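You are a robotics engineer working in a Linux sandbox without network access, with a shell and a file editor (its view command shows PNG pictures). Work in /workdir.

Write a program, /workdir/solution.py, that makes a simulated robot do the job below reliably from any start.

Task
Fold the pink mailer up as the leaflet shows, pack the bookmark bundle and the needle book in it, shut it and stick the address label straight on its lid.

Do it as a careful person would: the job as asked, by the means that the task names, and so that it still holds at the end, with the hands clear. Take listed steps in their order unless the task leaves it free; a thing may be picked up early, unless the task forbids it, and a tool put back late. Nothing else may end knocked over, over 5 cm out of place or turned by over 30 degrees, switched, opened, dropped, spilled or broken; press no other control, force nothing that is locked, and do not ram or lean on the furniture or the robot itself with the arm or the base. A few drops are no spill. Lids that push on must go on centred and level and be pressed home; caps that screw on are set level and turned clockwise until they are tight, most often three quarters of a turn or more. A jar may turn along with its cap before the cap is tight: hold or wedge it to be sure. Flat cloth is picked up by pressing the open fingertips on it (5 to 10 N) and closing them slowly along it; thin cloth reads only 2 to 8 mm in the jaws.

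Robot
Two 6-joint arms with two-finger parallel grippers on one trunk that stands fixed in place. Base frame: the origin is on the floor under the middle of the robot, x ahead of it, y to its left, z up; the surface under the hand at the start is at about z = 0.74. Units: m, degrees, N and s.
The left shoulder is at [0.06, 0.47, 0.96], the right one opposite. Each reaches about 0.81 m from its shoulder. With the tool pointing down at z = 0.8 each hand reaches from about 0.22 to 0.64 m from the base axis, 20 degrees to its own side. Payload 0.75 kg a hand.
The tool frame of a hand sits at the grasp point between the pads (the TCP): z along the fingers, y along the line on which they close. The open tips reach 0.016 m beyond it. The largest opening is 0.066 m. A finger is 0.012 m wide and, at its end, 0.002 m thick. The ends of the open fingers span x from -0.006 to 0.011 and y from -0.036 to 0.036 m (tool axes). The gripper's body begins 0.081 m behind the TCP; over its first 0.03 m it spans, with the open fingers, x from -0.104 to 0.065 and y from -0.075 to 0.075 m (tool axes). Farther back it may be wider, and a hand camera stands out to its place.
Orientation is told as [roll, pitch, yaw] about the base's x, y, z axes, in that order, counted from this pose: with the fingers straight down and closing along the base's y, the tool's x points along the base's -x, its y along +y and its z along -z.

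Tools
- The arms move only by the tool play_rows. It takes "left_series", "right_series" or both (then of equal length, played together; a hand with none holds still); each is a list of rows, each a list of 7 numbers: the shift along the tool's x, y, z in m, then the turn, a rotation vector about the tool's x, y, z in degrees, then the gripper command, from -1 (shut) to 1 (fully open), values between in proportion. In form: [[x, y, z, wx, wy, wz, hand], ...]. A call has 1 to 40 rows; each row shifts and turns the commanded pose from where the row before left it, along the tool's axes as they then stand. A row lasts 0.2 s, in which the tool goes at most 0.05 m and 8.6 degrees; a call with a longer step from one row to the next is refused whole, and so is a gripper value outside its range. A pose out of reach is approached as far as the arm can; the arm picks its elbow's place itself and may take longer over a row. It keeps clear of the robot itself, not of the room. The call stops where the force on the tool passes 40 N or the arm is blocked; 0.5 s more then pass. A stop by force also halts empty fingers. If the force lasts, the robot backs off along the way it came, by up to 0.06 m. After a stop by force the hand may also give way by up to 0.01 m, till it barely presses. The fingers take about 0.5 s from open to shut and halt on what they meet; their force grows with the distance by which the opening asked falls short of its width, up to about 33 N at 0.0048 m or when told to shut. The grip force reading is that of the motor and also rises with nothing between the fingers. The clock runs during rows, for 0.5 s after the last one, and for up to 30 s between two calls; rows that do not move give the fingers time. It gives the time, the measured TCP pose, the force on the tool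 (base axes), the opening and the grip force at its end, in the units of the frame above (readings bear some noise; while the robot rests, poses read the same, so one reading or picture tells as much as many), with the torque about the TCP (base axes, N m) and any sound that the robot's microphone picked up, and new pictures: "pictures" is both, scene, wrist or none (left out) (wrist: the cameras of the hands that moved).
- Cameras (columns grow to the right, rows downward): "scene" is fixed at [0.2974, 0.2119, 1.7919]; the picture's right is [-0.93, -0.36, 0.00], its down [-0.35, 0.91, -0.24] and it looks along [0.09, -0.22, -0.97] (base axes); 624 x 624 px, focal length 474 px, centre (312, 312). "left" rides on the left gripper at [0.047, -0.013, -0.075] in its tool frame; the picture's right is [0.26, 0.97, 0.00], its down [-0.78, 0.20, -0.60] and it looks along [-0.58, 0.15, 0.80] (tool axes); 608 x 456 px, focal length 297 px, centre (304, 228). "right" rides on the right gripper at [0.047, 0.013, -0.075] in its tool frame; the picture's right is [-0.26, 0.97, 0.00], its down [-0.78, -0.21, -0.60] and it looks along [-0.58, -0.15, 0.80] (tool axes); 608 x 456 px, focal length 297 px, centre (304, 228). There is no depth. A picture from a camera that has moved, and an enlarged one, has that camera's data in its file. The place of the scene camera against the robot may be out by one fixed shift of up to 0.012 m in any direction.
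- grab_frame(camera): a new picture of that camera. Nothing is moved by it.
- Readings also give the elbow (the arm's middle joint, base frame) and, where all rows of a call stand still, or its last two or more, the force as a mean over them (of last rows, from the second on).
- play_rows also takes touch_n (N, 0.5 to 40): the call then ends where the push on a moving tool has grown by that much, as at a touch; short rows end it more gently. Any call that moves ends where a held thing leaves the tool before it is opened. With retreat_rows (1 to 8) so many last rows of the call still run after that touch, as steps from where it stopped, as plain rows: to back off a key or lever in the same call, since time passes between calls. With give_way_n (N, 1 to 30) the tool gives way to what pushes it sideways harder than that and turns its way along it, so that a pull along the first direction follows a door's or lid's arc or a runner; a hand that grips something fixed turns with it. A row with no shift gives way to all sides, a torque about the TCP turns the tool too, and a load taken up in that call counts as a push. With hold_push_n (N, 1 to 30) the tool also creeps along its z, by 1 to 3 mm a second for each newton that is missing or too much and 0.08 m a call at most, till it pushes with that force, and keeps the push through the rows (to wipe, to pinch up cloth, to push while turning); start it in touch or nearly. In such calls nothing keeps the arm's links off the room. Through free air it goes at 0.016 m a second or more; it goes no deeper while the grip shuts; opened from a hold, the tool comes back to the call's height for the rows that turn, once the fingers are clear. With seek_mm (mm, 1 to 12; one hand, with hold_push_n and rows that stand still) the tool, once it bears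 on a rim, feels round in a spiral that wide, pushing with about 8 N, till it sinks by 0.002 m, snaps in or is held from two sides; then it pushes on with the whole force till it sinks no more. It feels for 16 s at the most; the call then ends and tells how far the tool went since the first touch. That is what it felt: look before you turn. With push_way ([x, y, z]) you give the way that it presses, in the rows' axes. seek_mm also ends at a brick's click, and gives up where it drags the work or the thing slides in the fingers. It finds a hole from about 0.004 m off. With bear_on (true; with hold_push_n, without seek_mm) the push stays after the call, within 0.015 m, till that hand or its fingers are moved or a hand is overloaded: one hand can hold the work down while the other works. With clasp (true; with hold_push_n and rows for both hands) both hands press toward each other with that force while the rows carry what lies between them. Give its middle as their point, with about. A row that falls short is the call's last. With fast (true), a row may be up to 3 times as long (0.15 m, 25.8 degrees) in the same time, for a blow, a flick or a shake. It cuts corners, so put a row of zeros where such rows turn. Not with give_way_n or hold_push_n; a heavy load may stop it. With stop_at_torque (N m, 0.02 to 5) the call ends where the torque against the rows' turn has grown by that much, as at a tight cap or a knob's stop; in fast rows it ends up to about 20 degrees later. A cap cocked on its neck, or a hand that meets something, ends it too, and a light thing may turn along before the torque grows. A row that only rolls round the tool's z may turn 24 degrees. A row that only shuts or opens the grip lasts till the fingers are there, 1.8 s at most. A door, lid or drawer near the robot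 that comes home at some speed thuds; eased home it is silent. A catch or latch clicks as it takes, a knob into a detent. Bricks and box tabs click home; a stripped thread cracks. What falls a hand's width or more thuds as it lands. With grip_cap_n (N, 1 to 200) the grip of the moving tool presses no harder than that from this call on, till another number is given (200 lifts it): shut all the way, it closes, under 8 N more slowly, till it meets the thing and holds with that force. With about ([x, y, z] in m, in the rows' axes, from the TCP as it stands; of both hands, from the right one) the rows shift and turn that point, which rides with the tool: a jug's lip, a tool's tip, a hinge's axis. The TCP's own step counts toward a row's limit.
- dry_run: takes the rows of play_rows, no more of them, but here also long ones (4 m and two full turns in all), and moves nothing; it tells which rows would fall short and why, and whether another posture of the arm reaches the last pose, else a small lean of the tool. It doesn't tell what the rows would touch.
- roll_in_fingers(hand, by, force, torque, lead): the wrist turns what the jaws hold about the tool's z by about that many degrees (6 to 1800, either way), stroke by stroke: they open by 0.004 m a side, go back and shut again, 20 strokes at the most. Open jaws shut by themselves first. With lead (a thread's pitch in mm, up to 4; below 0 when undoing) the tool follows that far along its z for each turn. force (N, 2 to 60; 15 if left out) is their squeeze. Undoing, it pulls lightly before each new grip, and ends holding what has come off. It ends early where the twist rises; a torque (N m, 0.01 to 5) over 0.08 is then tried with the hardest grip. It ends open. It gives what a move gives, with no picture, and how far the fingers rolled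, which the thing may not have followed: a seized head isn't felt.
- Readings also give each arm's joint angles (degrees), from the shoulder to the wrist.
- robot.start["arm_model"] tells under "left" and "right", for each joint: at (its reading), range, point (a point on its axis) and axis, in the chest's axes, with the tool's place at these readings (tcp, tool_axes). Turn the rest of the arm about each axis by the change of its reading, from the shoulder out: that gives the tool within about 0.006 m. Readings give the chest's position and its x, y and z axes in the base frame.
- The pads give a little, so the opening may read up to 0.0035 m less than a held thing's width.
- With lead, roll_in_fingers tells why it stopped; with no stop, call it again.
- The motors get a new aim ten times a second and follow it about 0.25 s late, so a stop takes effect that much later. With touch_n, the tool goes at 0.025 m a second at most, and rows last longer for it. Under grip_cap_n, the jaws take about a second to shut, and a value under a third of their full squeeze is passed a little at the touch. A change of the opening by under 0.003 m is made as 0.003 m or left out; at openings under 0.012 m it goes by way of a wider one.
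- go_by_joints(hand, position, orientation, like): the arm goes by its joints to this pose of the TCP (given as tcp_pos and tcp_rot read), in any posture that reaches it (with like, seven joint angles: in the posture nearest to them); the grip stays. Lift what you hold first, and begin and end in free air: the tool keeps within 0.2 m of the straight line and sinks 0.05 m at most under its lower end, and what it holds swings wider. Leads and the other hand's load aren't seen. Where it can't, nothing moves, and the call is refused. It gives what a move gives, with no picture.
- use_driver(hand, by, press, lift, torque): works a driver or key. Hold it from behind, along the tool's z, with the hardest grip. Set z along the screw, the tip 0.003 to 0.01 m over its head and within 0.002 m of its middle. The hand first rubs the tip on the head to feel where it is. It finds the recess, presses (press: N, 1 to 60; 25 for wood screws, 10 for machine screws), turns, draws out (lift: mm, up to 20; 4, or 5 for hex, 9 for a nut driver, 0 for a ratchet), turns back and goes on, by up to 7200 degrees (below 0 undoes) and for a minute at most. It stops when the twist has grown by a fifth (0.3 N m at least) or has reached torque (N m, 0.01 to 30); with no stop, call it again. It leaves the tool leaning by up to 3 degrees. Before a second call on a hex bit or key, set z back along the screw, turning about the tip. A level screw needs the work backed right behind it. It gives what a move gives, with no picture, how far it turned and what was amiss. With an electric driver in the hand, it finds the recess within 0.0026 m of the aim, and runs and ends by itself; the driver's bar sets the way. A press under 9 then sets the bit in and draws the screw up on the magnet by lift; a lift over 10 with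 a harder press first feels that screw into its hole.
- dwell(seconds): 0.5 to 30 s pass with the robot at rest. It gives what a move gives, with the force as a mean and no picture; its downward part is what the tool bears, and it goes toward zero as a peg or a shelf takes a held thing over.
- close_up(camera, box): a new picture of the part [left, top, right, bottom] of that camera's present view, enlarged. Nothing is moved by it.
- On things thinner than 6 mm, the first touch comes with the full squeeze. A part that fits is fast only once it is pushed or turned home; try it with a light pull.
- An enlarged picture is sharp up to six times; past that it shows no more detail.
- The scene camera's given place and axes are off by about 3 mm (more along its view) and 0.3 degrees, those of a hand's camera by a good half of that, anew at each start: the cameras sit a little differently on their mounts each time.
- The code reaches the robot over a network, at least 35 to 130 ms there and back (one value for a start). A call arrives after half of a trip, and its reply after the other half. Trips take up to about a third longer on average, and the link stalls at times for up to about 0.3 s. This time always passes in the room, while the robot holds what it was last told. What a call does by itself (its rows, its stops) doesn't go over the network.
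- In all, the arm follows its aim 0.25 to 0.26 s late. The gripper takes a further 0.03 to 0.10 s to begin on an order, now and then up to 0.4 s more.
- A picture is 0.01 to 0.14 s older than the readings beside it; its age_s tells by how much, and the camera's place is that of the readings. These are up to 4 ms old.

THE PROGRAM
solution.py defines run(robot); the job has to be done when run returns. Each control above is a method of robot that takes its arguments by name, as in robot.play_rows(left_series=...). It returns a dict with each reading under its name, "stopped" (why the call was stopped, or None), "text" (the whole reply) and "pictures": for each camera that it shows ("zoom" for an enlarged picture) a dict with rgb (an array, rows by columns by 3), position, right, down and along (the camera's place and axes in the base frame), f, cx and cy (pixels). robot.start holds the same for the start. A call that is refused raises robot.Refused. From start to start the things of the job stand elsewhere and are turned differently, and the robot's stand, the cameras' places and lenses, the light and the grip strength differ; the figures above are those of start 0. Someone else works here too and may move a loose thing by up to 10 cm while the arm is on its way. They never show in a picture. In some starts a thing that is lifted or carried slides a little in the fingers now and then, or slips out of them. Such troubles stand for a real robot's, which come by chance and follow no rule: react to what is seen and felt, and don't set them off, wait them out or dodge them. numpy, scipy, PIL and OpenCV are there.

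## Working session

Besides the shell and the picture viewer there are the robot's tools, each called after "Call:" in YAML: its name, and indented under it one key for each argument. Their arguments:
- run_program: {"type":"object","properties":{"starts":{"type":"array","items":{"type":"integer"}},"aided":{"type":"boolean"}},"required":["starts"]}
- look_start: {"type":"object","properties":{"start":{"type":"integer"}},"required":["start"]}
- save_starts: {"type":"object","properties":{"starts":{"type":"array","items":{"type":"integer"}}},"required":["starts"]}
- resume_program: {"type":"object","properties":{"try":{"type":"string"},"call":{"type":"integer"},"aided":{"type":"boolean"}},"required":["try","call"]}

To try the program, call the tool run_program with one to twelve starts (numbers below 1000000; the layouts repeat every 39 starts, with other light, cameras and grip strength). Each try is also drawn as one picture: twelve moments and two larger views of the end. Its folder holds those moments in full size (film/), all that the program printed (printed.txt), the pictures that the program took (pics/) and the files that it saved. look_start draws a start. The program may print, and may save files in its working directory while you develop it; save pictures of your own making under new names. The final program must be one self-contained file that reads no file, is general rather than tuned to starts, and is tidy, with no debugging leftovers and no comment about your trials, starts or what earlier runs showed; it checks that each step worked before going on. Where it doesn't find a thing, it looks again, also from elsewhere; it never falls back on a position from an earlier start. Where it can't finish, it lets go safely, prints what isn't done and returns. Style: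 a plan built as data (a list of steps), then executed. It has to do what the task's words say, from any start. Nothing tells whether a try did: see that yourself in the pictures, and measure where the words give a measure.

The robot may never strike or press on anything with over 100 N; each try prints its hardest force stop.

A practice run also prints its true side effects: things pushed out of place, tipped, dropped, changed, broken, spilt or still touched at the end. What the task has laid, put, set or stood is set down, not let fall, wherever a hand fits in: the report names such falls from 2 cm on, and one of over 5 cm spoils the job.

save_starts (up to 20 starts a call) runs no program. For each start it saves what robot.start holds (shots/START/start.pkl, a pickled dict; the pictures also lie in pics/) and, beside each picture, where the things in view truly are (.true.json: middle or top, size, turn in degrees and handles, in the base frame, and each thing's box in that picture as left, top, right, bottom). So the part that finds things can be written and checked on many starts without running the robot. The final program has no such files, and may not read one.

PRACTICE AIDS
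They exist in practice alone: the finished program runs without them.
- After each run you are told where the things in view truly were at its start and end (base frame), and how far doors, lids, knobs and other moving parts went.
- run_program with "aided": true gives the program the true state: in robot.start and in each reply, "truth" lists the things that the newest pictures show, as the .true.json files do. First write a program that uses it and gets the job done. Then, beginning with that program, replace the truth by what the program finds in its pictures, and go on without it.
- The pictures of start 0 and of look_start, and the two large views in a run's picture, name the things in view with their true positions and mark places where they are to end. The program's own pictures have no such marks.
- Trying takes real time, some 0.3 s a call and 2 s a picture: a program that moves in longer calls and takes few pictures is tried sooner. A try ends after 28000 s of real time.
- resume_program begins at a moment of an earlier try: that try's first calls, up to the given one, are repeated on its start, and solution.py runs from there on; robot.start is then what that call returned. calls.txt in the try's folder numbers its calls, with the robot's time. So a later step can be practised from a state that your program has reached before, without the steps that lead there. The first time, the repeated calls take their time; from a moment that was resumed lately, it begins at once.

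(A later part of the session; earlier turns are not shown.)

Call:
run_program:
  starts: [10,36,28,1,15,50,65,46]
  aided: true

```text
start 10: the program ran to its end; ended at 1218 s after 806 calls; force stops 0; side effects: none; picture: runs/080_start10/film.png
truly, at the start (base frame, m): pink mailer middle [0.313, 0.062, 0.741], turned -68.0 degrees; bookmark bundle middle [0.458, 0.464, 0.753], turned 25.0 degrees; pink mailer inside top [0.316, 0.064, 0.743], turned -68.0 degrees; needle book middle [0.499, 0.368, 0.753], turned 19.0 degrees; address label middle [0.365, -0.323, 0.815], turned -80.0 degrees; white order tray middle [0.479, 0.414, 0.746], turned 23.0 degrees; pink mailer left lid wing middle [0.425, 0.215, 0.741], turned to 0.0 degrees (shut 90.0, open 0.0); pink mailer right front ear middle [0.279, -0.069, 0.741], turned to -0.0 degrees (shut 90.0, open 0.0); pink mailer left back ear middle [0.346, 0.194, 0.741], turned to 0.0 degrees (shut 90.0, open 0.0); pink mailer right outer wall middle [0.357, -0.05, 0.741], turned to -0.0 degrees (shut 90.0, open 0.0); pink mailer right wall top middle [0.369, -0.08, 0.741], turned to -0.0 degrees (shut 90.0, open 0.0); pink mailer front wall middle [0.238, 0.033, 0.741], turned to 0.0 degrees (shut 90.0, open 0.0); pink mailer right inner wall middle [0.381, -0.11, 0.741], turned to -0.0 degrees (shut 90.0, open 0.0); pink mailer left inner wall middle [0.244, 0.235, 0.741], turned to -0.0 degrees (shut 90.0, open 0.0); pink mailer left wall top middle [0.256, 0.205, 0.741], turned to -0.0 degrees (shut 90.0, open 0.0); pink mailer right back ear middle [0.427, -0.01, 0.741], turned to 0.0 degrees (shut 90.0, open 0.0)
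truly, at the end (base frame, m): address label middle [0.375, 0.007, 0.8], turned -84.0 degrees; label feeder middle [0.405, -0.317, 0.777], turned -80.0 degrees; white order tray middle [0.479, 0.414, 0.746], turned 23.0 degrees; pink mailer left wall top middle [0.351, 0.107, 0.801], turned to 85.5 degrees (shut 90.0, open 0.0); pink mailer left outer wall middle [0.351, 0.11, 0.771], turned to 89.5 degrees (shut 90.0, open 0.0); pink mailer left inner wall middle [0.352, 0.103, 0.772], turned to 93.8 degrees (shut 90.0, open 0.0); pink mailer left lid wing middle [0.354, 0.098, 0.777], turned to 93.2 degrees (shut 90.0, open 0.0); yellow t-shirt middle [0.55, -0.58, 0.78], its own corners (two of the hem, then the upper outer ends) [[0.537, -0.61, 0.751], [0.546, -0.552, 0.747], [0.521, -0.494, 0.746], [0.604, -0.63, 0.746]], the middle of its top edge [0.554, -0.537, 0.791], 17% lying open; pink mailer right wall top middle [0.375, -0.067, 0.8], turned to 93.6 degrees (shut 90.0, open 0.0); pink mailer right front ear middle [0.346, -0.071, 0.77], turned to 89.4 degrees (shut 90.0, open 0.0); pink mailer right outer wall middle [0.376, -0.07, 0.771], turned to 89.5 degrees (shut 90.0, open 0.0); pink mailer right inner wall middle [0.375, -0.063, 0.771], turned to 85.7 degrees (shut 90.0, open 0.0); pink mailer right lid wing middle [0.375, -0.057, 0.777], turned to 92.9 degrees (shut 90.0, open 0.0); pink mailer lid middle [0.364, 0.02, 0.798], turned to 91.5 degrees (shut 90.0, open 0.0); pink mailer tuck flap middle [0.315, 0.013, 0.77], turned to 88.1 degrees (shut 90.0, open 0.0); pink mailer front wall middle [0.312, 0.013, 0.771], turned to 89.3 degrees (shut 90.0, open 0.0)
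truly, parts that move: pink mailer left lid wing turns from 90 (shut) to 0 (open) degrees: 0 at the start, 0 to 163.1 on the way, 93.2 at the end; pink mailer right front ear turns from 90 (shut) to 0 (open) degrees: -0 at the start, -34.2 to 161.4 on the way, 89.4 at the end; pink mailer left back ear turns from 90 (shut) to 0 (open) degrees: 0 at the start, -62.8 to 158.8 on the way, 89.5 at the end; pink mailer right outer wall turns from 90 (shut) to 0 (open) degrees: -0 at the start, -5.1 to 90.5 on the way, 89.5 at the end; pink mailer right wall top turns from 90 (shut) to 0 (open) degrees: -0 at the start, -0.2 to 95.8 on the way, 93.6 at the end; pink mailer front wall turns from 90 (shut) to 0 (open) degrees: 0 at the start, 0 to 148.3 on the way, 89.3 at the end; pink mailer right inner wall turns from 90 (shut) to 0 (open) degrees: -0 at the start, -0 to 115.2 on the way, 85.7 at the end; pink mailer left inner wall turns from 90 (shut) to 0 (open) degrees: -0 at the start, -0 to 113 on the way, 93.8 at the end
calls 806 sim 1218 real 1079

start 36: the program ran to its end; ended at 1163 s after 822 calls; force stops 0; side effects: none; picture: runs/080_start36/film.png
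truly, at the start (base frame, m): pink mailer middle [0.238, 0.094, 0.741], turned -64.0 degrees; bookmark bundle middle [0.374, 0.381, 0.753], turned 86.0 degrees; pink mailer inside top [0.242, 0.096, 0.743], turned -64.0 degrees; needle book middle [0.478, 0.37, 0.753], turned 80.0 degrees; address label middle [0.313, -0.281, 0.815], turned -83.0 degrees; pink mailer right outer wall middle [0.291, -0.014, 0.741], turned to -0.0 degrees (shut 90.0, open 0.0); pink mailer right wall top middle [0.306, -0.044, 0.741], turned to -0.0 degrees (shut 90.0, open 0.0); pink mailer right inner wall middle [0.32, -0.072, 0.741], turned to -0.0 degrees (shut 90.0, open 0.0); pink mailer right front ear middle [0.215, -0.04, 0.741], turned to -0.0 degrees (shut 90.0, open 0.0); pink mailer right back ear middle [0.358, 0.03, 0.741], turned to 0.0 degrees (shut 90.0, open 0.0); pink mailer front wall middle [0.166, 0.058, 0.741], turned to 0.0 degrees (shut 90.0, open 0.0); pink mailer back wall middle [0.311, 0.13, 0.741], turned to -0.0 degrees (shut 90.0, open 0.0); pink mailer right lid wing middle [0.427, 0.074, 0.741], turned to 0.0 degrees (shut 90.0, open 0.0); pink mailer lid middle [0.382, 0.165, 0.741], turned to -0.0 degrees (shut 90.0, open 0.0); white order tray middle [0.429, 0.375, 0.746], turned 84.0 degrees; label feeder middle [0.36, -0.275, 0.777], turned -83.0 degrees
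truly, at the end (base frame, m): pink mailer middle [0.362, 0.031, 0.741], turned -90.0 degrees; address label middle [0.369, 0.007, 0.8], turned -89.0 degrees; label feeder middle [0.361, -0.276, 0.777], turned -83.0 degrees; white order tray middle [0.428, 0.375, 0.746], turned 84.0 degrees; yellow t-shirt middle [0.5, -0.53, 0.78], its own corners (two of the hem, then the upper outer ends) [[0.487, -0.56, 0.751], [0.496, -0.502, 0.747], [0.471, -0.444, 0.746], [0.554, -0.58, 0.746]], the middle of its top edge [0.504, -0.487, 0.791], 17% lying open; pink mailer left wall top middle [0.362, 0.119, 0.8], turned to 93.1 degrees (shut 90.0, open 0.0); pink mailer left front ear middle [0.332, 0.118, 0.77], turned to 89.4 degrees (shut 90.0, open 0.0); pink mailer left outer wall middle [0.361, 0.122, 0.771], turned to 89.5 degrees (shut 90.0, open 0.0); pink mailer left inner wall middle [0.362, 0.115, 0.771], turned to 86.2 degrees (shut 90.0, open 0.0); pink mailer left lid wing middle [0.363, 0.109, 0.777], turned to 93.8 degrees (shut 90.0, open 0.0); cream sewing basket middle [0.602, -0.522, 0.767], turned -90.0 degrees; pink mailer right wall top middle [0.363, -0.057, 0.8], turned to 93.5 degrees (shut 90.0, open 0.0); pink mailer right outer wall middle [0.363, -0.06, 0.771], turned to 89.5 degrees (shut 90.0, open 0.0); pink mailer right front ear middle [0.333, -0.057, 0.77], turned to 89.4 degrees (shut 90.0, open 0.0); pink mailer right inner wall middle [0.363, -0.053, 0.771], turned to 85.8 degrees (shut 90.0, open 0.0); pink mailer right lid wing middle [0.364, -0.046, 0.777], turned to 96.4 degrees (shut 90.0, open 0.0)
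truly, parts that move: pink mailer right outer wall turns from 90 (shut) to 0 (open) degrees: -0 at the start, -5.4 to 90.6 on the way, 89.5 at the end; pink mailer right wall top turns from 90 (shut) to 0 (open) degrees: -0 at the start, -0 to 98.4 on the way, 93.5 at the end; pink mailer right inner wall turns from 90 (shut) to 0 (open) degrees: -0 at the start, -0 to 118.7 on the way, 85.8 at the end; pink mailer right front ear turns from 90 (shut) to 0 (open) degrees: -0 at the start, -31.7 to 161.2 on the way, 89.4 at the end; pink mailer right back ear turns from 90 (shut) to 0 (open) degrees: 0 at the start, -54.4 to 163.9 on the way, 89.4 at the end; pink mailer front wall turns from 90 (shut) to 0 (open) degrees: 0 at the start, 0 to 147.8 on the way, 89.3 at the end; pink mailer back wall turns from 90 (shut) to 0 (open) degrees: -0 at the start, -0.1 to 153.6 on the way, 91.2 at the end; pink mailer right lid wing turns from 90 (shut) to 0 (open) degrees: 0 at the start, 0 to 165.5 on the way, 96.4 at the end
calls 822 sim 1164 real 1036

start 28: the program ran to its end; ended at 1153 s after 811 calls; force stops 0; side effects: none; picture: runs/080_start28/film.png
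truly, at the start (base frame, m): pink mailer middle [0.258, -0.025, 0.741], turned -109.0 degrees; bookmark bundle middle [0.338, 0.355, 0.753], turned -163.0 degrees; pink mailer inside top [0.262, -0.027, 0.743], turned -109.0 degrees; needle book middle [0.311, 0.456, 0.753], turned -169.0 degrees; address label middle [0.339, -0.346, 0.815], turned -101.0 degrees; pink mailer back wall middle [0.335, -0.051, 0.741], turned to -0.0 degrees (shut 90.0, open 0.0); white order tray middle [0.324, 0.408, 0.746], turned -165.0 degrees; pink mailer right back ear middle [0.298, -0.155, 0.741], turned to 0.0 degrees (shut 90.0, open 0.0); pink mailer right outer wall middle [0.22, -0.139, 0.741], turned to -0.0 degrees (shut 90.0, open 0.0); pink mailer front wall middle [0.182, 0.001, 0.741], turned to 0.0 degrees (shut 90.0, open 0.0); pink mailer left inner wall middle [0.318, 0.15, 0.741], turned to -0.0 degrees (shut 90.0, open 0.0); pink mailer lid middle [0.41, -0.077, 0.741], turned to -0.0 degrees (shut 90.0, open 0.0); pink mailer left back ear middle [0.369, 0.053, 0.741], turned to 0.0 degrees (shut 90.0, open 0.0); pink mailer left outer wall middle [0.297, 0.089, 0.741], turned to -0.0 degrees (shut 90.0, open 0.0); pink mailer right wall top middle [0.209, -0.17, 0.741], turned to -0.0 degrees (shut 90.0, open 0.0); pink mailer right lid wing middle [0.378, -0.173, 0.741], turned to 0.0 degrees (shut 90.0, open 0.0)
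truly, at the end (base frame, m): pink mailer middle [0.35, 0.027, 0.741], turned -78.0 degrees; address label middle [0.365, 0.007, 0.8], turned -80.0 degrees; label feeder middle [0.385, -0.356, 0.777], turned -100.0 degrees; white order tray middle [0.324, 0.408, 0.746], turned -165.0 degrees; yellow t-shirt middle [0.5, -0.579, 0.78], its own corners (two of the hem, then the upper outer ends) [[0.487, -0.61, 0.751], [0.497, -0.552, 0.747], [0.471, -0.494, 0.746], [0.554, -0.63, 0.746]], the middle of its top edge [0.504, -0.537, 0.791], 17% lying open; pink mailer left wall top middle [0.332, 0.113, 0.8], turned to 93.3 degrees (shut 90.0, open 0.0); pink mailer left outer wall middle [0.331, 0.116, 0.771], turned to 89.5 degrees (shut 90.0, open 0.0); pink mailer left inner wall middle [0.333, 0.109, 0.771], turned to 86.0 degrees (shut 90.0, open 0.0); pink mailer left front ear middle [0.303, 0.107, 0.77], turned to 89.4 degrees (shut 90.0, open 0.0); pink mailer left lid wing middle [0.335, 0.103, 0.777], turned to 95.8 degrees (shut 90.0, open 0.0); pink mailer right wall top middle [0.368, -0.059, 0.801], turned to 90.0 degrees (shut 90.0, open 0.0); pink mailer right outer wall middle [0.369, -0.062, 0.771], turned to 89.5 degrees (shut 90.0, open 0.0); pink mailer right inner wall middle [0.367, -0.055, 0.772], turned to 89.3 degrees (shut 90.0, open 0.0); pink mailer right lid wing middle [0.367, -0.049, 0.777], turned to 94.0 degrees (shut 90.0, open 0.0); cream sewing basket middle [0.602, -0.572, 0.767], turned -90.0 degrees; pink mailer lid middle [0.35, 0.027, 0.798], turned to 91.5 degrees (shut 90.0, open 0.0)
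truly, parts that move: pink mailer back wall turns from 90 (shut) to 0 (open) degrees: -0 at the start, -0.1 to 154.2 on the way, 91.2 at the end; pink mailer right back ear turns from 90 (shut) to 0 (open) degrees: 0 at the start, -56.4 to 157.9 on the way, 89.5 at the end; pink mailer right outer wall turns from 90 (shut) to 0 (open) degrees: -0 at the start, -5.7 to 90.5 on the way, 89.5 at the end; pink mailer front wall turns from 90 (shut) to 0 (open) degrees: 0 at the start, 0 to 149.1 on the way, 89.3 at the end; pink mailer left inner wall turns from 90 (shut) to 0 (open) degrees: -0 at the start, -0 to 111.1 on the way, 86 at the end; pink mailer lid turns from 90 (shut) to 0 (open) degrees: -0 at the start, -60.3 to 91.5 on the way, 91.5 at the end; pink mailer left back ear turns from 90 (shut) to 0 (open) degrees: 0 at the start, -56.4 to 164.9 on the way, 89.5 at the end; pink mailer left outer wall turns from 90 (shut) to 0 (open) degrees: -0 at the start, -4.1 to 90.7 on the way, 89.5 at the end
calls 811 sim 1153 real 1004

start 1: the program ran to its end; ended at 1229 s after 865 calls; force stops 0; side effects: none; picture: runs/080_start1/film.png
truly, at the start (base frame, m): pink mailer middle [0.324, 0.001, 0.741], turned -99.0 degrees; bookmark bundle middle [0.444, 0.355, 0.753], turned 40.0 degrees; pink mailer inside top [0.328, 0.001, 0.743], turned -99.0 degrees; needle book middle [0.508, 0.272, 0.753], turned 34.0 degrees; address label middle [0.363, -0.39, 0.815], turned -95.0 degrees; pink mailer right back ear middle [0.386, -0.119, 0.741], turned to 0.0 degrees (shut 90.0, open 0.0); pink mailer right lid wing middle [0.468, -0.122, 0.741], turned to 0.0 degrees (shut 90.0, open 0.0); pink mailer right outer wall middle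 [0.306, -0.118, 0.741], turned to -0.0 degrees (shut 90.0, open 0.0); pink mailer right wall top middle [0.301, -0.15, 0.741], turned to -0.0 degrees (shut 90.0, open 0.0); pink mailer right inner wall middle [0.297, -0.182, 0.741], turned to -0.0 degrees (shut 90.0, open 0.0); pink mailer back wall middle [0.404, -0.011, 0.741], turned to -0.0 degrees (shut 90.0, open 0.0); pink mailer lid middle [0.483, -0.022, 0.741], turned to -0.0 degrees (shut 90.0, open 0.0); pink mailer right front ear middle [0.229, -0.095, 0.741], turned to -0.0 degrees (shut 90.0, open 0.0); pink mailer tuck flap middle [0.558, -0.034, 0.741], turned to -0.0 degrees (shut 90.0, open 0.0); pink mailer front wall middle [0.244, 0.013, 0.741], turned to 0.0 degrees (shut 90.0, open 0.0); label feeder middle [0.41, -0.395, 0.777], turned -95.0 degrees
truly, at the end (base frame, m): pink mailer middle [0.347, 0.025, 0.741], turned -88.0 degrees; address label middle [0.358, 0.005, 0.8], turned -91.0 degrees; label feeder middle [0.411, -0.395, 0.777], turned -95.0 degrees; white order tray middle [0.478, 0.312, 0.746], turned 38.0 degrees; pink mailer left wall top middle [0.344, 0.113, 0.8], turned to 93.3 degrees (shut 90.0, open 0.0); pink mailer left outer wall middle [0.344, 0.116, 0.771], turned to 89.5 degrees (shut 90.0, open 0.0); pink mailer left inner wall middle [0.344, 0.109, 0.771], turned to 86.0 degrees (shut 90.0, open 0.0); pink mailer left lid wing middle [0.346, 0.104, 0.777], turned to 92.1 degrees (shut 90.0, open 0.0); pink mailer right wall top middle [0.35, -0.062, 0.801], turned to 89.4 degrees (shut 90.0, open 0.0); pink mailer right outer wall middle [0.35, -0.066, 0.771], turned to 89.5 degrees (shut 90.0, open 0.0); pink mailer right inner wall middle [0.35, -0.059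, 0.772], turned to 89.9 degrees (shut 90.0, open 0.0); yellow t-shirt middle [0.55, -0.63, 0.78], its own corners (two of the hem, then the upper outer ends) [[0.537, -0.66, 0.751], [0.546, -0.602, 0.747], [0.521, -0.544, 0.746], [0.604, -0.68, 0.746]], the middle of its top edge [0.554, -0.587, 0.791], 17% lying open; pink mailer lid middle [0.348, 0.025, 0.798], turned to 91.5 degrees (shut 90.0, open 0.0); pink mailer front wall middle [0.295, 0.023, 0.771], turned to 89.3 degrees (shut 90.0, open 0.0); pink mailer tuck flap middle [0.298, 0.024, 0.77], turned to 88.1 degrees (shut 90.0, open 0.0); pink mailer back wall middle [0.398, 0.027, 0.771], turned to 91.2 degrees (shut 90.0, open 0.0)
truly, parts that move: pink mailer right back ear turns from 90 (shut) to 0 (open) degrees: 0 at the start, -58.1 to 166.4 on the way, 89.5 at the end; pink mailer right lid wing turns from 90 (shut) to 0 (open) degrees: 0 at the start, 0 to 163.3 on the way, 95.8 at the end; pink mailer right outer wall turns from 90 (shut) to 0 (open) degrees: -0 at the start, -1.2 to 90.6 on the way, 89.5 at the end; pink mailer right wall top turns from 90 (shut) to 0 (open) degrees: -0 at the start, -0.3 to 98.4 on the way, 89.4 at the end; pink mailer right inner wall turns from 90 (shut) to 0 (open) degrees: -0 at the start, -0 to 112.5 on the way, 89.9 at the end; pink mailer back wall turns from 90 (shut) to 0 (open) degrees: -0 at the start, -0 to 154.7 on the way, 91.2 at the end; pink mailer lid turns from 90 (shut) to 0 (open) degrees: -0 at the start, -59.3 to 91.5 on the way, 91.5 at the end; pink mailer right front ear turns from 90 (shut) to 0 (open) degrees: -0 at the start, -34.8 to 159.8 on the way, 89.4 at the end
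Trouble: the mailer has moved.
calls 865 sim 1229 real 1059

start 15: the program ran to its end; ended at 1236 s after 865 calls; force stops 0; side effects: none; picture: runs/080_start15/film.png
truly, at the start (base frame, m): pink mailer middle [0.355, 0.021, 0.741], turned -85.0 degrees; bookmark bundle middle [0.568, 0.413, 0.753], turned -8.0 degrees; pink mailer inside top [0.359, 0.022, 0.743], turned -85.0 degrees; needle book middle [0.55, 0.309, 0.753], turned -14.0 degrees; address label middle [0.392, -0.383, 0.815], turned -79.0 degrees; pink mailer right front ear middle [0.285, -0.095, 0.741], turned to -0.0 degrees (shut 90.0, open 0.0); pink mailer front wall middle [0.275, 0.015, 0.741], turned to 0.0 degrees (shut 90.0, open 0.0); pink mailer right outer wall middle [0.365, -0.099, 0.741], turned to -0.0 degrees (shut 90.0, open 0.0); pink mailer right wall top middle [0.368, -0.132, 0.741], turned to -0.0 degrees (shut 90.0, open 0.0); pink mailer right inner wall middle [0.37, -0.164, 0.741], turned to -0.0 degrees (shut 90.0, open 0.0); pink mailer right back ear middle [0.443, -0.082, 0.741], turned to 0.0 degrees (shut 90.0, open 0.0); pink mailer back wall middle [0.436, 0.028, 0.741], turned to -0.0 degrees (shut 90.0, open 0.0); pink mailer left front ear middle [0.267, 0.124, 0.741], turned to -0.0 degrees (shut 90.0, open 0.0); pink mailer left outer wall middle [0.346, 0.141, 0.741], turned to -0.0 degrees (shut 90.0, open 0.0); pink mailer left wall top middle [0.343, 0.174, 0.741], turned to -0.0 degrees (shut 90.0, open 0.0); pink mailer right lid wing middle [0.524, -0.067, 0.741], turned to 0.0 degrees (shut 90.0, open 0.0)
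truly, at the end (base frame, m): pink mailer middle [0.321, 0.011, 0.741], turned -73.0 degrees; address label middle [0.332, -0.006, 0.8], turned -74.0 degrees; label feeder middle [0.441, -0.375, 0.777], turned -78.0 degrees; white order tray middle [0.559, 0.359, 0.746], turned -10.0 degrees; pink mailer left wall top middle [0.296, 0.095, 0.8], turned to 93.0 degrees (shut 90.0, open 0.0); pink mailer left outer wall middle [0.295, 0.098, 0.771], turned to 89.5 degrees (shut 90.0, open 0.0); pink mailer left inner wall middle [0.297, 0.091, 0.771], turned to 86.3 degrees (shut 90.0, open 0.0); pink mailer right wall top middle [0.346, -0.073, 0.8], turned to 92.1 degrees (shut 90.0, open 0.0); pink mailer left lid wing middle [0.3, 0.085, 0.777], turned to 95.1 degrees (shut 90.0, open 0.0); pink mailer right front ear middle [0.318, -0.082, 0.77], turned to 89.4 degrees (shut 90.0, open 0.0); pink mailer right outer wall middle [0.347, -0.077, 0.771], turned to 89.5 degrees (shut 90.0, open 0.0); pink mailer right inner wall middle [0.345, -0.07, 0.772], turned to 87.2 degrees (shut 90.0, open 0.0); pink mailer right lid wing middle [0.345, -0.064, 0.777], turned to 92.9 degrees (shut 90.0, open 0.0); yellow t-shirt middle [0.601, -0.629, 0.78], its own corners (two of the hem, then the upper outer ends) [[0.587, -0.66, 0.751], [0.597, -0.602, 0.747], [0.571, -0.544, 0.746], [0.654, -0.68, 0.746]], the middle of its top edge [0.604, -0.587, 0.791], 17% lying open; pink mailer lid middle [0.322, 0.011, 0.798], turned to 91.5 degrees (shut 90.0, open 0.0); pink mailer back wall middle [0.37, 0.025, 0.771], turned to 91.2 degrees (shut 90.0, open 0.0)
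truly, parts that move: pink mailer right front ear turns from 90 (shut) to 0 (open) degrees: -0 at the start, -27.8 to 158.9 on the way, 89.4 at the end; pink mailer front wall turns from 90 (shut) to 0 (open) degrees: 0 at the start, 0 to 146.3 on the way, 89.3 at the end; pink mailer right outer wall turns from 90 (shut) to 0 (open) degrees: -0 at the start, -5.9 to 90.5 on the way, 89.5 at the end; pink mailer right wall top turns from 90 (shut) to 0 (open) degrees: -0 at the start, -0.3 to 98.4 on the way, 92.1 at the end; pink mailer right inner wall turns from 90 (shut) to 0 (open) degrees: -0 at the start, -0 to 109.2 on the way, 87.2 at the end; pink mailer right back ear turns from 90 (shut) to 0 (open) degrees: 0 at the start, -51.9 to 160.2 on the way, 89.5 at the end; pink mailer back wall turns from 90 (shut) to 0 (open) degrees: -0 at the start, -0.1 to 152.9 on the way, 91.2 at the end; pink mailer left front ear turns from 90 (shut) to 0 (open) degrees: -0 at the start, -28 to 161.6 on the way, 89.4 at the end
calls 865 sim 1236 real 1074

start 50: the program ran to its end; ended at 1162 s after 811 calls; force stops 0; side effects: none; picture: runs/080_start50/film.png
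truly, at the start (base frame, m): pink mailer middle [0.3, -0.016, 0.741], turned -98.0 degrees; bookmark bundle middle [0.323, 0.403, 0.753], turned 0.0 degrees; pink mailer inside top [0.304, -0.016, 0.743], turned -98.0 degrees; needle book middle [0.319, 0.298, 0.753], turned -6.0 degrees; address label middle [0.37, -0.407, 0.815], turned -89.0 degrees; white order tray middle [0.321, 0.348, 0.746], turned -2.0 degrees; pink mailer left inner wall middle [0.326, 0.168, 0.741], turned to -0.0 degrees (shut 90.0, open 0.0); pink mailer left wall top middle [0.321, 0.136, 0.741], turned to -0.0 degrees (shut 90.0, open 0.0); pink mailer left back ear middle [0.394, 0.082, 0.741], turned to 0.0 degrees (shut 90.0, open 0.0); pink mailer left outer wall middle [0.317, 0.103, 0.741], turned to -0.0 degrees (shut 90.0, open 0.0); pink mailer right outer wall middle [0.283, -0.135, 0.741], turned to -0.0 degrees (shut 90.0, open 0.0); pink mailer left lid wing middle [0.473, 0.062, 0.741], turned to 0.0 degrees (shut 90.0, open 0.0); pink mailer right wall top middle [0.279, -0.168, 0.741], turned to -0.0 degrees (shut 90.0, open 0.0); pink mailer right front ear middle [0.206, -0.114, 0.741], turned to -0.0 degrees (shut 90.0, open 0.0); pink mailer right inner wall middle [0.274, -0.199, 0.741], turned to -0.0 degrees (shut 90.0, open 0.0); pink mailer right back ear middle [0.363, -0.136, 0.741], turned to 0.0 degrees (shut 90.0, open 0.0)
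truly, at the end (base frame, m): pink mailer middle [0.366, 0.027, 0.741], turned -78.0 degrees; address label middle [0.377, 0.009, 0.8], turned -79.0 degrees; label feeder middle [0.417, -0.408, 0.777], turned -89.0 degrees; white order tray middle [0.321, 0.348, 0.746], turned -2.0 degrees; pink mailer left wall top middle [0.348, 0.113, 0.8], turned to 93.1 degrees (shut 90.0, open 0.0); pink mailer left outer wall middle [0.347, 0.116, 0.771], turned to 89.5 degrees (shut 90.0, open 0.0); pink mailer left inner wall middle [0.349, 0.109, 0.771], turned to 86.2 degrees (shut 90.0, open 0.0); pink mailer left front ear middle [0.319, 0.107, 0.77], turned to 89.4 degrees (shut 90.0, open 0.0); pink mailer left lid wing middle [0.351, 0.103, 0.777], turned to 96.0 degrees (shut 90.0, open 0.0); yellow t-shirt middle [0.55, -0.63, 0.78], its own corners (two of the hem, then the upper outer ends) [[0.537, -0.66, 0.751], [0.546, -0.602, 0.747], [0.521, -0.544, 0.746], [0.604, -0.68, 0.746]], the middle of its top edge [0.554, -0.587, 0.791], 17% lying open; pink mailer right wall top middle [0.384, -0.058, 0.801], turned to 81.7 degrees (shut 90.0, open 0.0); pink mailer right front ear middle [0.356, -0.064, 0.77], turned to 89.5 degrees (shut 90.0, open 0.0); pink mailer right outer wall middle [0.385, -0.062, 0.771], turned to 89.6 degrees (shut 90.0, open 0.0); pink mailer right inner wall middle [0.384, -0.055, 0.773], turned to 97.5 degrees (shut 90.0, open 0.0); pink mailer right lid wing middle [0.383, -0.049, 0.777], turned to 93.7 degrees (shut 90.0, open 0.0); pink mailer lid middle [0.366, 0.027, 0.798], turned to 91.5 degrees (shut 90.0, open 0.0)
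truly, parts that move: pink mailer left inner wall turns from 90 (shut) to 0 (open) degrees: -0 at the start, -0 to 110.9 on the way, 86.2 at the end; pink mailer left wall top turns from 90 (shut) to 0 (open) degrees: -0 at the start, -0.7 to 95.7 on the way, 93.1 at the end; pink mailer left back ear turns from 90 (shut) to 0 (open) degrees: 0 at the start, -46.4 to 151 on the way, 89.5 at the end; pink mailer left outer wall turns from 90 (shut) to 0 (open) degrees: -0 at the start, -0.1 to 90.6 on the way, 89.5 at the end; pink mailer right outer wall turns from 90 (shut) to 0 (open) degrees: -0 at the start, -5.2 to 90.6 on the way, 89.6 at the end; pink mailer left lid wing turns from 90 (shut) to 0 (open) degrees: 0 at the start, 0 to 163.4 on the way, 96 at the end; pink mailer right wall top turns from 90 (shut) to 0 (open) degrees: -0 at the start, -0.3 to 98.3 on the way, 81.7 at the end; pink mailer right front ear turns from 90 (shut) to 0 (open) degrees: -0 at the start, -28.3 to 158.8 on the way, 89.5 at the end
calls 811 sim 1162 real 1018

start 65: the program ran to its end; ended at 1245 s after 872 calls; force stops 1, the hardest at 40 N; side effects: none; picture: runs/080_start65/film.png
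truly, at the start (base frame, m): pink mailer middle [0.316, -0.057, 0.741], turned -108.0 degrees; bookmark bundle middle [0.485, 0.452, 0.753], turned 20.0 degrees; pink mailer inside top [0.32, -0.058, 0.743], turned -108.0 degrees; needle book middle [0.518, 0.353, 0.753], turned 14.0 degrees; address label middle [0.366, -0.325, 0.815], turned -91.0 degrees; pink mailer front wall middle [0.24, -0.032, 0.741], turned to 0.0 degrees (shut 90.0, open 0.0); pink mailer left inner wall middle [0.373, 0.12, 0.741], turned to -0.0 degrees (shut 90.0, open 0.0); pink mailer back wall middle [0.394, -0.081, 0.741], turned to -0.0 degrees (shut 90.0, open 0.0); pink mailer right front ear middle [0.207, -0.137, 0.741], turned to -0.0 degrees (shut 90.0, open 0.0); pink mailer right outer wall middle [0.279, -0.171, 0.741], turned to -0.0 degrees (shut 90.0, open 0.0); pink mailer left front ear middle [0.274, 0.073, 0.741], turned to -0.0 degrees (shut 90.0, open 0.0); pink mailer left outer wall middle [0.353, 0.058, 0.741], turned to -0.0 degrees (shut 90.0, open 0.0); white order tray middle [0.502, 0.4, 0.746], turned 18.0 degrees; pink mailer left wall top middle [0.363, 0.089, 0.741], turned to -0.0 degrees (shut 90.0, open 0.0); pink mailer right wall top middle [0.269, -0.203, 0.741], turned to -0.0 degrees (shut 90.0, open 0.0); pink mailer right back ear middle [0.358, -0.186, 0.741], turned to 0.0 degrees (shut 90.0, open 0.0)
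truly, at the end (base frame, m): address label middle [0.345, 0.019, 0.8], turned -78.0 degrees; label feeder middle [0.414, -0.326, 0.777], turned -91.0 degrees; white order tray middle [0.502, 0.401, 0.746], turned 18.0 degrees; pink mailer left wall top middle [0.308, 0.117, 0.8], turned to 93.4 degrees (shut 90.0, open 0.0); pink mailer left outer wall middle [0.307, 0.12, 0.771], turned to 89.5 degrees (shut 90.0, open 0.0); pink mailer left inner wall middle [0.309, 0.113, 0.771], turned to 85.9 degrees (shut 90.0, open 0.0); pink mailer left lid wing middle [0.311, 0.108, 0.777], turned to 93.4 degrees (shut 90.0, open 0.0); pink mailer left front ear middle [0.279, 0.11, 0.77], turned to 89.4 degrees (shut 90.0, open 0.0); yellow t-shirt middle [0.55, -0.58, 0.78], its own corners (two of the hem, then the upper outer ends) [[0.537, -0.61, 0.751], [0.546, -0.552, 0.747], [0.521, -0.494, 0.746], [0.604, -0.63, 0.746]], the middle of its top edge [0.554, -0.537, 0.791], 17% lying open; pink mailer right wall top middle [0.353, -0.052, 0.8], turned to 93.4 degrees (shut 90.0, open 0.0); pink mailer right outer wall middle [0.353, -0.056, 0.771], turned to 89.5 degrees (shut 90.0, open 0.0); pink mailer right inner wall middle [0.352, -0.049, 0.771], turned to 85.9 degrees (shut 90.0, open 0.0); pink mailer right lid wing middle [0.351, -0.043, 0.777], turned to 92.6 degrees (shut 90.0, open 0.0); pink mailer lid middle [0.33, 0.032, 0.798], turned to 91.5 degrees (shut 90.0, open 0.0); pink mailer back wall middle [0.379, 0.045, 0.771], turned to 91.2 degrees (shut 90.0, open 0.0); pink mailer tuck flap middle [0.283, 0.02, 0.77], turned to 88.1 degrees (shut 90.0, open 0.0)
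truly, parts that move: pink mailer front wall turns from 90 (shut) to 0 (open) degrees: 0 at the start, 0 to 147.2 on the way, 89.3 at the end; pink mailer left inner wall turns from 90 (shut) to 0 (open) degrees: -0 at the start, -0 to 111.9 on the way, 85.9 at the end; pink mailer back wall turns from 90 (shut) to 0 (open) degrees: -0 at the start, -0 to 154.3 on the way, 91.2 at the end; pink mailer right front ear turns from 90 (shut) to 0 (open) degrees: -0 at the start, -29.1 to 157.6 on the way, 89.4 at the end; pink mailer right outer wall turns from 90 (shut) to 0 (open) degrees: -0 at the start, -5.8 to 90.5 on the way, 89.5 at the end; pink mailer left front ear turns from 90 (shut) to 0 (open) degrees: -0 at the start, -30.7 to 161.5 on the way, 89.4 at the end; pink mailer left outer wall turns from 90 (shut) to 0 (open) degrees: -0 at the start, -1.9 to 91.3 on the way, 89.5 at the end; pink mailer left wall top turns from 90 (shut) to 0 (open) degrees: -0 at the start, -1.3 to 95.7 on the way, 93.4 at the end
Trouble: the left hand cannot reach [538.  97. 764.].
Trouble: a hand was stopped.
calls 872 sim 1245 real 1118

start 46: the program ran to its end; ended at 1046 s after 742 calls; force stops 5, the hardest at 42 N; side effects: none; picture: runs/080_start46/film.png
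truly, at the start (base frame, m): pink mailer middle [0.341, -0.089, 0.741], turned -82.0 degrees; bookmark bundle middle [0.414, 0.317, 0.753], turned 103.0 degrees; pink mailer inside top [0.345, -0.089, 0.743], turned -82.0 degrees; needle book middle [0.518, 0.337, 0.753], turned 97.0 degrees; address label middle [0.412, -0.387, 0.815], turned -97.0 degrees; pink mailer left inner wall middle [0.314, 0.094, 0.741], turned to -0.0 degrees (shut 90.0, open 0.0); pink mailer left wall top middle [0.319, 0.063, 0.741], turned to -0.0 degrees (shut 90.0, open 0.0); pink mailer left back ear middle [0.404, 0.031, 0.741], turned to 0.0 degrees (shut 90.0, open 0.0); white order tray middle [0.468, 0.327, 0.746], turned 101.0 degrees; pink mailer left outer wall middle [0.324, 0.03, 0.741], turned to -0.0 degrees (shut 90.0, open 0.0); pink mailer left lid wing middle [0.486, 0.034, 0.741], turned to 0.0 degrees (shut 90.0, open 0.0); pink mailer right outer wall middle [0.359, -0.208, 0.741], turned to -0.0 degrees (shut 90.0, open 0.0); pink mailer right front ear middle [0.278, -0.209, 0.741], turned to -0.0 degrees (shut 90.0, open 0.0); pink mailer front wall middle [0.261, -0.101, 0.741], turned to 0.0 degrees (shut 90.0, open 0.0); pink mailer left front ear middle [0.247, 0.008, 0.741], turned to -0.0 degrees (shut 90.0, open 0.0); pink mailer right wall top middle [0.363, -0.241, 0.741], turned to -0.0 degrees (shut 90.0, open 0.0)
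truly, at the end (base frame, m): pink mailer middle [0.366, -0.048, 0.741], turned -92.0 degrees; bookmark bundle middle [0.414, 0.317, 0.753], turned 103.0 degrees; pink mailer inside top [0.37, -0.048, 0.743], turned -92.0 degrees; needle book middle [0.518, 0.337, 0.753], turned 97.0 degrees; address label middle [0.412, -0.387, 0.815], turned -97.0 degrees; pink mailer right front ear middle [0.333, -0.139, 0.769], turned to 76.9 degrees (shut 90.0, open 0.0); pink mailer right back ear middle [0.392, -0.136, 0.77], turned to 89.6 degrees (shut 90.0, open 0.0); pink mailer right inner wall middle [0.36, -0.198, 0.783], turned to 76.8 degrees (shut 90.0, open 0.0); pink mailer right lid wing middle [0.426, -0.128, 0.854], turned to 94.3 degrees (shut 90.0, open 0.0); pink mailer right outer wall middle [0.361, -0.168, 0.747], turned to 10.2 degrees (shut 90.0, open 0.0); pink mailer right wall top middle [0.36, -0.2, 0.753], turned to 13.1 degrees (shut 90.0, open 0.0); pink mailer front wall middle [0.315, -0.046, 0.771], turned to 90.8 degrees (shut 90.0, open 0.0); pink mailer back wall middle [0.418, -0.05, 0.771], turned to 88.8 degrees (shut 90.0, open 0.0); pink mailer lid middle [0.446, -0.051, 0.842], turned to -32.7 degrees (shut 90.0, open 0.0); pink mailer tuck flap middle [0.459, -0.052, 0.905], turned to 68.3 degrees (shut 90.0, open 0.0); pink mailer left wall top middle [0.369, 0.04, 0.8], turned to 93.8 degrees (shut 90.0, open 0.0)
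truly, parts that move: pink mailer left inner wall turns from 90 (shut) to 0 (open) degrees: -0 at the start, -0 to 116 on the way, 85.5 at the end; pink mailer left wall top turns from 90 (shut) to 0 (open) degrees: -0 at the start, -0.7 to 95.5 on the way, 93.8 at the end; pink mailer left back ear turns from 90 (shut) to 0 (open) degrees: 0 at the start, -56.1 to 158.1 on the way, 89.4 at the end; pink mailer left outer wall turns from 90 (shut) to 0 (open) degrees: -0 at the start, -4.8 to 91.5 on the way, 89.5 at the end; pink mailer left lid wing turns from 90 (shut) to 0 (open) degrees: 0 at the start, 0 to 31.2 on the way, 12.6 at the end; pink mailer right outer wall turns from 90 (shut) to 0 (open) degrees: -0 at the start, -7.2 to 90.6 on the way, 10.2 at the end; pink mailer right front ear turns from 90 (shut) to 0 (open) degrees: -0 at the start, -27.7 to 161 on the way, 76.9 at the end; pink mailer front wall turns from 90 (shut) to 0 (open) degrees: 0 at the start, 0 to 146.3 on the way, 90.8 at the end
Trouble: a hand was stopped.
Trouble: a hand was stopped.
Trouble: a hand was stopped.
Trouble: the mailer has moved.
Trouble: a hand was stopped.
Trouble: the mailer has moved.
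Trouble: a hand was stopped.
Trouble: the mailer has moved.
Trouble: the right hand did not get down on the mailer.
Trouble: the mailer has moved.
FAILED 15 fold the left wing in
calls 742 sim 1046 real 946
```

```bash
cd /workdir/runs; awk '/== 11 /,0' 080_start46/log.txt | grep -v -e ' push ' -e 'by joints' -e 'dragged' | cut -c1-190 | head -120
```

```text
453 686 == 11 raise the right side
456 686 look (-0.3,0.2,0.1) err(-2.7,2.4,-0.3) 1250/15
463 696 look (1.1,-1.4,-0.8) err(-2.4,2.2,-1.1) 1111/11 RI=1/0(e0,s4)
464 699 lag [1.2 1.  2.4]
465 702 pinch R inner 56.3
466 705 pried 55.1
471 708 look (-0.2,-0.2,-0.2) err(-2.5,3.0,-0.3) 1037/15 RI=11/11(e4,s4)
474 708 look (0.2,0.1,0.2) err(-2.3,3.1,-0.1) 1042/18
474 708 place 20 [370. -30.] -100
480 715 look (1.8,-2.8,0.2) err(-2.0,1.7,-0.8) 1109/19
485 724 look (-1.0,-1.3,-0.5) err(-2.0,0.5,-0.3) 1162/16
486 730 hooked lag[-3 -2  1] F[ 7 -5  4]
490 732 look (-1.1,1.1,0.4) err(-3.2,1.6,0.1) 1081/13 RO=38/36(e44,s15) RI=5/14(e14,s15)
490 732 == 12 roll the right side in and lock it
493 732 look (0.0,-0.1,0.0) err(-3.1,1.6,0.1) 1133/11
498 741 look (-0.8,0.5,0.0) err(-2.8,1.2,0.1) 812/11
500 748 roll lag[-5 -2  1] F[11 -5  6]
501 750 roll lag[-1 -3 -1] F[ 7 -3  6]
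502 751 roll lag[-1 -2  0] F[ 8 -4  4]
503 752 roll lag[ 1 -1 -1] F[ 6 -4  4]
504 753 roll lag[3 0 0] F[ 7 -4  3]
505 754 roll lag[2 0 0] F[ 7 -3  2]
506 756 shut 15.4 lag[ 3  1 -1] F[-14   6   0]
507 757 shut 8.4 lag[0 0 0] F[-9  3 -1]
508 759 down 8.1 False lag[ 1  0 -8] F[-1 -1 13]
509 761 stop: stopped in row 3 (right hand): the force on the tool passed its limit at 40 N (the reading
509 761 TROUBLE a hand was stopped
514 767 look (1.0,-0.3,0.1) err(-2.0,2.0,-0.7) 1043/36 RO=55/52(e90,s1) RT=89/53(e90,s4) RI=89/64(e90,s4)
514 767 NOT DONE roll the right side in and lock it
517 767 look (-0.4,0.2,0.0) err(-2.4,2.1,-0.7) 1029/34 RT=91/53(e90,s5) RI=90/64(e90,s5)
524 777 look (0.4,-0.7,-0.1) err(-2.0,1.4,-0.8) 1077/40 RI=90/64(e90,s5)
526 781 pinch side wall 8.4
530 782 look (-0.4,1.8,-0.2) err(-3.4,3.0,-0.0) 855/31
535 789 look (-0.5,-1.3,-0.2) err(-2.9,1.8,-0.2) 743/13 RT=91/53(e90,s5)
537 795 roll lag[-3 -1  1] F[ 7 -5  3]
538 796 roll lag[-1 -2 -2] F[12 -6  9]
539 797 roll lag[ 3 -3 -9] F[12 -7 15]
540 798 roll lag[ 11  -2 -12] F[ 6 -3 14]
541 799 roll lag[ 17  -2 -18] F[10 -5 18]
542 801 roll lag[ 16  -2 -17] F[ 2 -3 18]
543 802 shut 43.2 lag[ 15  -2 -17] F[-12   2  24]
544 804 shut 31.9 lag[ 11  -3 -19] F[-5  1 17]
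545 806 shut 26.7 lag[ 10  -3 -20] F[-4  0 17]
546 808 shut 24.4 lag[  9  -3 -17] F[-8  2 13]
550 811 look (-1.7,-0.4,0.3) err(-2.6,1.8,0.1) 725/10 RO=65/66(e52,s1) RT=56/24(e55,s3) RI=54/83(e55,s4)
550 811 NOT DONE roll the right side in and lock it
553 811 look (0.5,-0.1,-0.1) err(-2.1,1.7,0.0) 714/9 RT=56/24(e55,s3) RI=55/83(e55,s4)
558 816 look (-0.1,-0.3,0.1) err(-2.2,1.4,0.1) 722/13 RT=61/19(e55,s4)
560 822 roll lag[0 1 1] F[ 8 -4  3]
561 824 roll lag[ 2  0 -1] F[ 5 -3  5]
562 825 roll lag[ 5 -2 -6] F[ 9 -6 10]
563 826 roll lag[11  0 -9] F[ 1 -1  9]
564 827 roll lag[ 15   0 -12] F[ 5 -3 11]
565 828 roll lag[ 19  -1 -20] F[11 -6 18]
566 830 shut 48.1 lag[ 19   0 -13] F[-13   4  13]
567 832 shut 37.7 lag[ 13   1 -13] F[-13   3   8]
568 833 shut 30.7 lag[ 11   1 -15] F[-8  2 14]
569 835 shut 27.3 lag[  9   1 -12] F[-9  3  9]
573 838 look (-0.0,-1.2,-0.5) err(-2.5,2.2,-0.4) 693/15 RO=73/70(e52,s1) RT=59/19(e55,s3) RI=59/86(e55,s4)
573 838 NOT DONE roll the right side in and lock it
576 838 look (-0.4,0.2,0.1) err(-2.9,2.4,-0.3) 707/14 RT=59/19(e55,s3) RI=59/86(e55,s4)
581 842 look (-0.2,-0.2,0.0) err(-3.1,2.2,-0.3) 719/18 RT=59/15(e55,s4) RI=58/77(e55,s4)
583 848 roll lag[ 0 -1  0] F[ 8 -5  4]
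584 849 roll lag[-1 -3 -1] F[ 9 -5  8]
585 851 roll lag[ 5 -3 -6] F[ 8 -6 10]
586 852 roll lag[11 -3 -9] F[ 2 -3  9]
587 854 roll lag[ 15  -3 -14] F[ 2 -2 10]
588 854 roll lag[ 19  -2 -22] F[10 -5 18]
589 856 shut 49.3 lag[ 19  -2 -15] F[-12   3  14]
590 858 shut 40.3 lag[ 14   0 -13] F[-8  2  6]
591 860 shut 32.5 lag[ 11  -1 -15] F[ 0 -1  8]
592 861 shut 28.7 lag[  9  -1 -13] F[-5  1  5]
596 864 look (5.3,-5.7,-0.9) err(-3.6,0.5,-0.2) 732/12 RO=82/82(e52,s1) RT=56/-3(e55,s3) RI=54/126(e55,s4)
596 864 == 13 bend the tuck flap
599 864 look (0.3,-0.2,-0.0) err(-3.3,0.3,-0.2) 734/11 lid=-30/999(e-30,s1) tuck=0/999(e0,s2) RT=55/-3(e55,s3) RI=55/125(e55,s4)
602 864 look (-0.2,0.1,0.0) err(-3.4,0.4,-0.2) 750/14 RT=56/-2(e55,s3) RI=55/125(e55,s4)
610 878 look (-0.8,-0.0,-0.2) err(-2.4,1.7,-0.4) 837/44 lid=-31/-31(e-30,s1) tuck=-1/0(e0,s2)
612 881 pinch tuck 2.0
617 901 turned
622 907 look (-2.6,1.9,0.3) err(-2.7,2.1,-0.1) 974/44 lid=-32/999(e-31,s1) tuck=68/68(e66,s1) RI=58/77(e55,s4)
622 907 == 14 fold the right wing in
625 907 look (-0.3,0.2,0.1) err(-3.0,2.2,0.0) 971/42 lid=-32/999(e-32,s1) RI=57/77(e55,s4) RW=-2/-0(e-2,s2)
628 907 look (-0.2,0.1,0.0) err(-3.1,2.3,0.0) 963/40 RI=58/77(e55,s4)
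636 919 look (0.1,-0.3,0.1) err(-3.1,2.1,0.1) 913/44 lid=-32/999(e-32,s1) RT=57/14(e55,s4) RI=57/77(e55,s4) RW=-1/-0(e-2,s1)
638 922 pinch R wing 2.0
643 936 turned
650 947 look (-0.2,-0.7,-0.7) err(-3.3,1.4,-0.5) 847/52 lid=-36/999(e-32,s1) RT=57/13(e55,s4) RI=57/77(e55,s4)
659 964 squeezed
663 968 look (-0.8,0.5,0.2) err(-3.2,2.1,-0.4) 1000/62 lid=-36/999(e-36,s1) RT=59/12(e55,s4) RI=59/72(e55,s4) RW=94/94(e96,s1)
663 968 == 15 fold the left wing in
666 968 look (0.1,0.0,0.0) err(-3.1,2.1,-0.3) 1041/56 lid=-36/999(e-36,s1) LW=13/13(e13,s1) RT=60/12(e55,s4) RI=59/72(e55,s4)
669 968 look (0.1,-0.1,-0.1) err(-3.0,2.1,-0.4) 1040/54 RT=60/12(e55,s4)
669 968 place 20 [370. -20.] -90
672 979 spot left 16 ((170, 0, 3), 15, 0, 0)
677 984 look (-1.4,1.9,0.5) err(-4.2,2.9,0.1) 799/66
678 987 hold left lag[1 2 4] F[1 2 4]
678 987 spot right 16 ((170, 0, 3), 15, 0, 90)
683 991 look (0.3,-0.3,-0.0) err(-3.9,2.6,0.0) 764/25 RO=68/51(e70,s2) RT=61/12(e55,s4)
684 993 hold right lag[-4  2  6] F[-2  2  6]
685 995 stop: stopped in row 4 (right hand): the force on the tool passed its limit at 42 N (the reading
685 995 TROUBLE a hand was stopped
690 998 look (5.7,-6.7,-10.8) err(-3.9,2.7,0.2) 799/27 lid=-36/999(e-37,s1) LW=12/13(e12,s1) RT=49/12(e55,s4) RI=51/72(e55,s4)
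690 998 TROUBLE the mailer has moved
690 998 NOT DONE fold the left wing in
693 998 look (-0.3,-0.2,-0.2) err(-4.2,2.4,0.0) 787/39 lid=-37/999(e-36,s1) LW=12/13(e12,s1) RO=70/51(e68,s2) RT=61/12(e55,s4)
696 998 look (0.0,-0.0,0.0) err(-4.2,2.4,0.0) 793/36 RO=70/51(e70,s2) RT=61/12(e55,s4)
698 1010 stop: stopped in row 28 (right hand): the force on the tool passed its limit at 42 N (the readin
698 1010 TROUBLE a hand was stopped
702 1013 look (-26.9,11.5,0.1) err(0.0,0.6,-0.9) 856/61 lid=-36/-34(e-37,s1) LW=13/999(e12,s1) RO=47/44(e70,s1) RT=65/14(e55,s3)
702 1013 TROUBLE the mailer has moved
702 1013 NOT DONE fold the left wing in
705 1013 look (-3.3,0.7,-0.2) err(-3.3,1.3,-1.1) 950/16 lid=-36/-34(e-36,s1) LW=13/999(e13,s1) RT=46/14(e55,s3) RI=47/77(e55,s4)
708 1013 look (-0.4,0.5,0.0) err(-3.6,1.8,-1.1) 953/12 RT=46/14(e55,s3) RI=47/77(e55,s4)
713 1021 unsettled right 6 0.7
716 1021 look (2.8,-1.5,0.7) err(-3.0,0.9,-0.3) 683/44 RO=26/25(e42,s1) RT=55/33(e55,s5) RI=56/114(e55,s5)
717 1024 stop: stopped in row 8 (right hand): the force on the tool passed its limit at 40 N (the reading
717 1024 TROUBLE a hand was stopped
721 1027 look (22.0,2.9,3.8) err(-4.0,2.9,-0.5) 871/94 lid=-35/-34(e-36,s1) LW=12/999(e13,s1) RT=61/16(e55,s3) RI=60/83(e55,s4)
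721 1027 TROUBLE the mailer has moved
722 1030 NOT DONE fold the left wing in
```

```bash
cd /workdir/runs; for s in 1 65; do echo == $s; grep -B7 -A3 TROUBLE 080_start$s/log.txt | cut -c1-170; done; grep -h -e unsure -e tight -e unsettled -e astray -e 'NOT DONE' -e NOTE 080_start{10,36,28,1,15,50,65}/log.txt | cut -c1-150 | head -40
```

```text
== 1
316 454 squeezed 11.5 lag[2 1 3] F[ 3  5 -6]
320 457 look (-0.3,2.0,-1.1) err(0.8,7.7,0.2) 1010/17 LFE=94/96(e94,s3)
320 457 == 6 fold the left back ear in
323 457 look (0.2,0.1,-0.0) err(1.0,7.8,0.2) 1006/16 front=86/86(e86,s1) back=83/82(e82,s1) LBE=-34/-32(e-34,s5)
328 462 look (0.1,-0.3,0.0) err(1.2,7.6,0.2) 889/20 back=82/82(e83,s1) LBE=-32/-32(e-34,s1)
332 475 squeezed 12.6 lag[ 19 -16   1] F[-10  -8   4]
336 478 look (-3.8,-23.9,15.0) err(3.5,6.3,0.2) 1173/20 LBE=65/32(e94,s3)
336 478 TROUBLE the mailer has moved
338 483 NOT DONE fold the left back ear in
341 483 look (1.0,1.0,0.1) err(2.4,6.4,0.4) 1119/18 front=86/86(e85,s0) back=88/89(e89,s1) LBE=34/32(e65,s2)
344 483 look (-0.0,0.1,0.0) err(2.4,6.5,0.4) 1113/13
== 65
297 444 hold right lag[-2  0  1] F[-3  3 14]
300 444 look (0.3,-0.0,-0.0) err(4.6,1.6,-0.2) 947/19
305 451 look (-0.4,-0.2,0.0) err(4.2,1.3,-0.1) 1162/22 front=88/88(e88,s0) LFE=-3/-4(e-4,s1)
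309 463 squeezed 11.9 lag[ 4 -1  5] F[ 1  2 -6]
313 467 look (1.5,2.5,-1.5) err(5.1,1.8,0.3) 1066/13 LFE=94/95(e94,s2)
313 467 == 6 fold the left back ear in
316 467 look (0.1,0.0,0.0) err(5.2,1.8,0.4) 990/18 front=85/85(e85,s0) back=84/84(e84,s1) LBE=-31/999(e-29,s6)
316 467 TROUBLE the left hand cannot reach [538.  97. 764.]
320 469 look (0.4,-0.3,0.0) err(4.6,1.2,0.4) 1123/18 LBE=-31/999(e-31,s5)
320 469 NOT DONE fold the left back ear in
323 469 look (0.1,0.1,-0.0) err(4.7,1.3,0.3) 1168/15 front=85/85(e85,s0) back=84/84(e84,s1) LBE=-32/999(e-31,s5)
--
367 537 squeezed 11.4 lag[ 4 -5  3] F[-5 -7  5]
371 540 look (0.4,0.3,0.1) err(4.8,0.6,-0.1) 1103/39 LBE=99/95(e94,s8)
371 540 == 7 raise the left side
376 547 look (-0.2,-0.1,0.0) err(4.6,0.5,-0.1) 961/37 LI=0/0(e0,s5)
377 550 lag [ 1.1 -2.5 -1.1]
378 552 pinch L inner 55.2
379 555 stop: stopped in row 13 (left hand): the force on the tool passed its limit at 40 N (the reading
379 555 TROUBLE a hand was stopped
384 560 look (4.8,0.6,-0.0) err(4.3,0.8,-0.2) 1020/58 LO=0/0(e-1,s1) LI=8/8(e29,s5)
384 560 NOT DONE raise the left side
387 560 look (0.0,0.1,-0.1) err(4.4,0.8,-0.3) 930/45
724 1069 unsure 483 0
104 125 NOTE 5 right hand out of reach, approached as far as the arm can: row 5 (row 5: the arm would meet the robot's body; short by 0.01 m and 0.0 d
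419 601 tight way right -2
252 356 tight place 9
338 483 NOT DONE fold the left back ear in
772 1077 NOT DONE shut the lid
730 1022 unsure 696 4
291 433 tight way right -2
320 469 NOT DONE fold the left back ear in
384 560 NOT DONE raise the left side
838 1183 NOTE 6 right hand out of reach, approached as far as the arm can: row 4 (row 4: the arm would meet the robot's body; short by 0.004 m and 0.0
```

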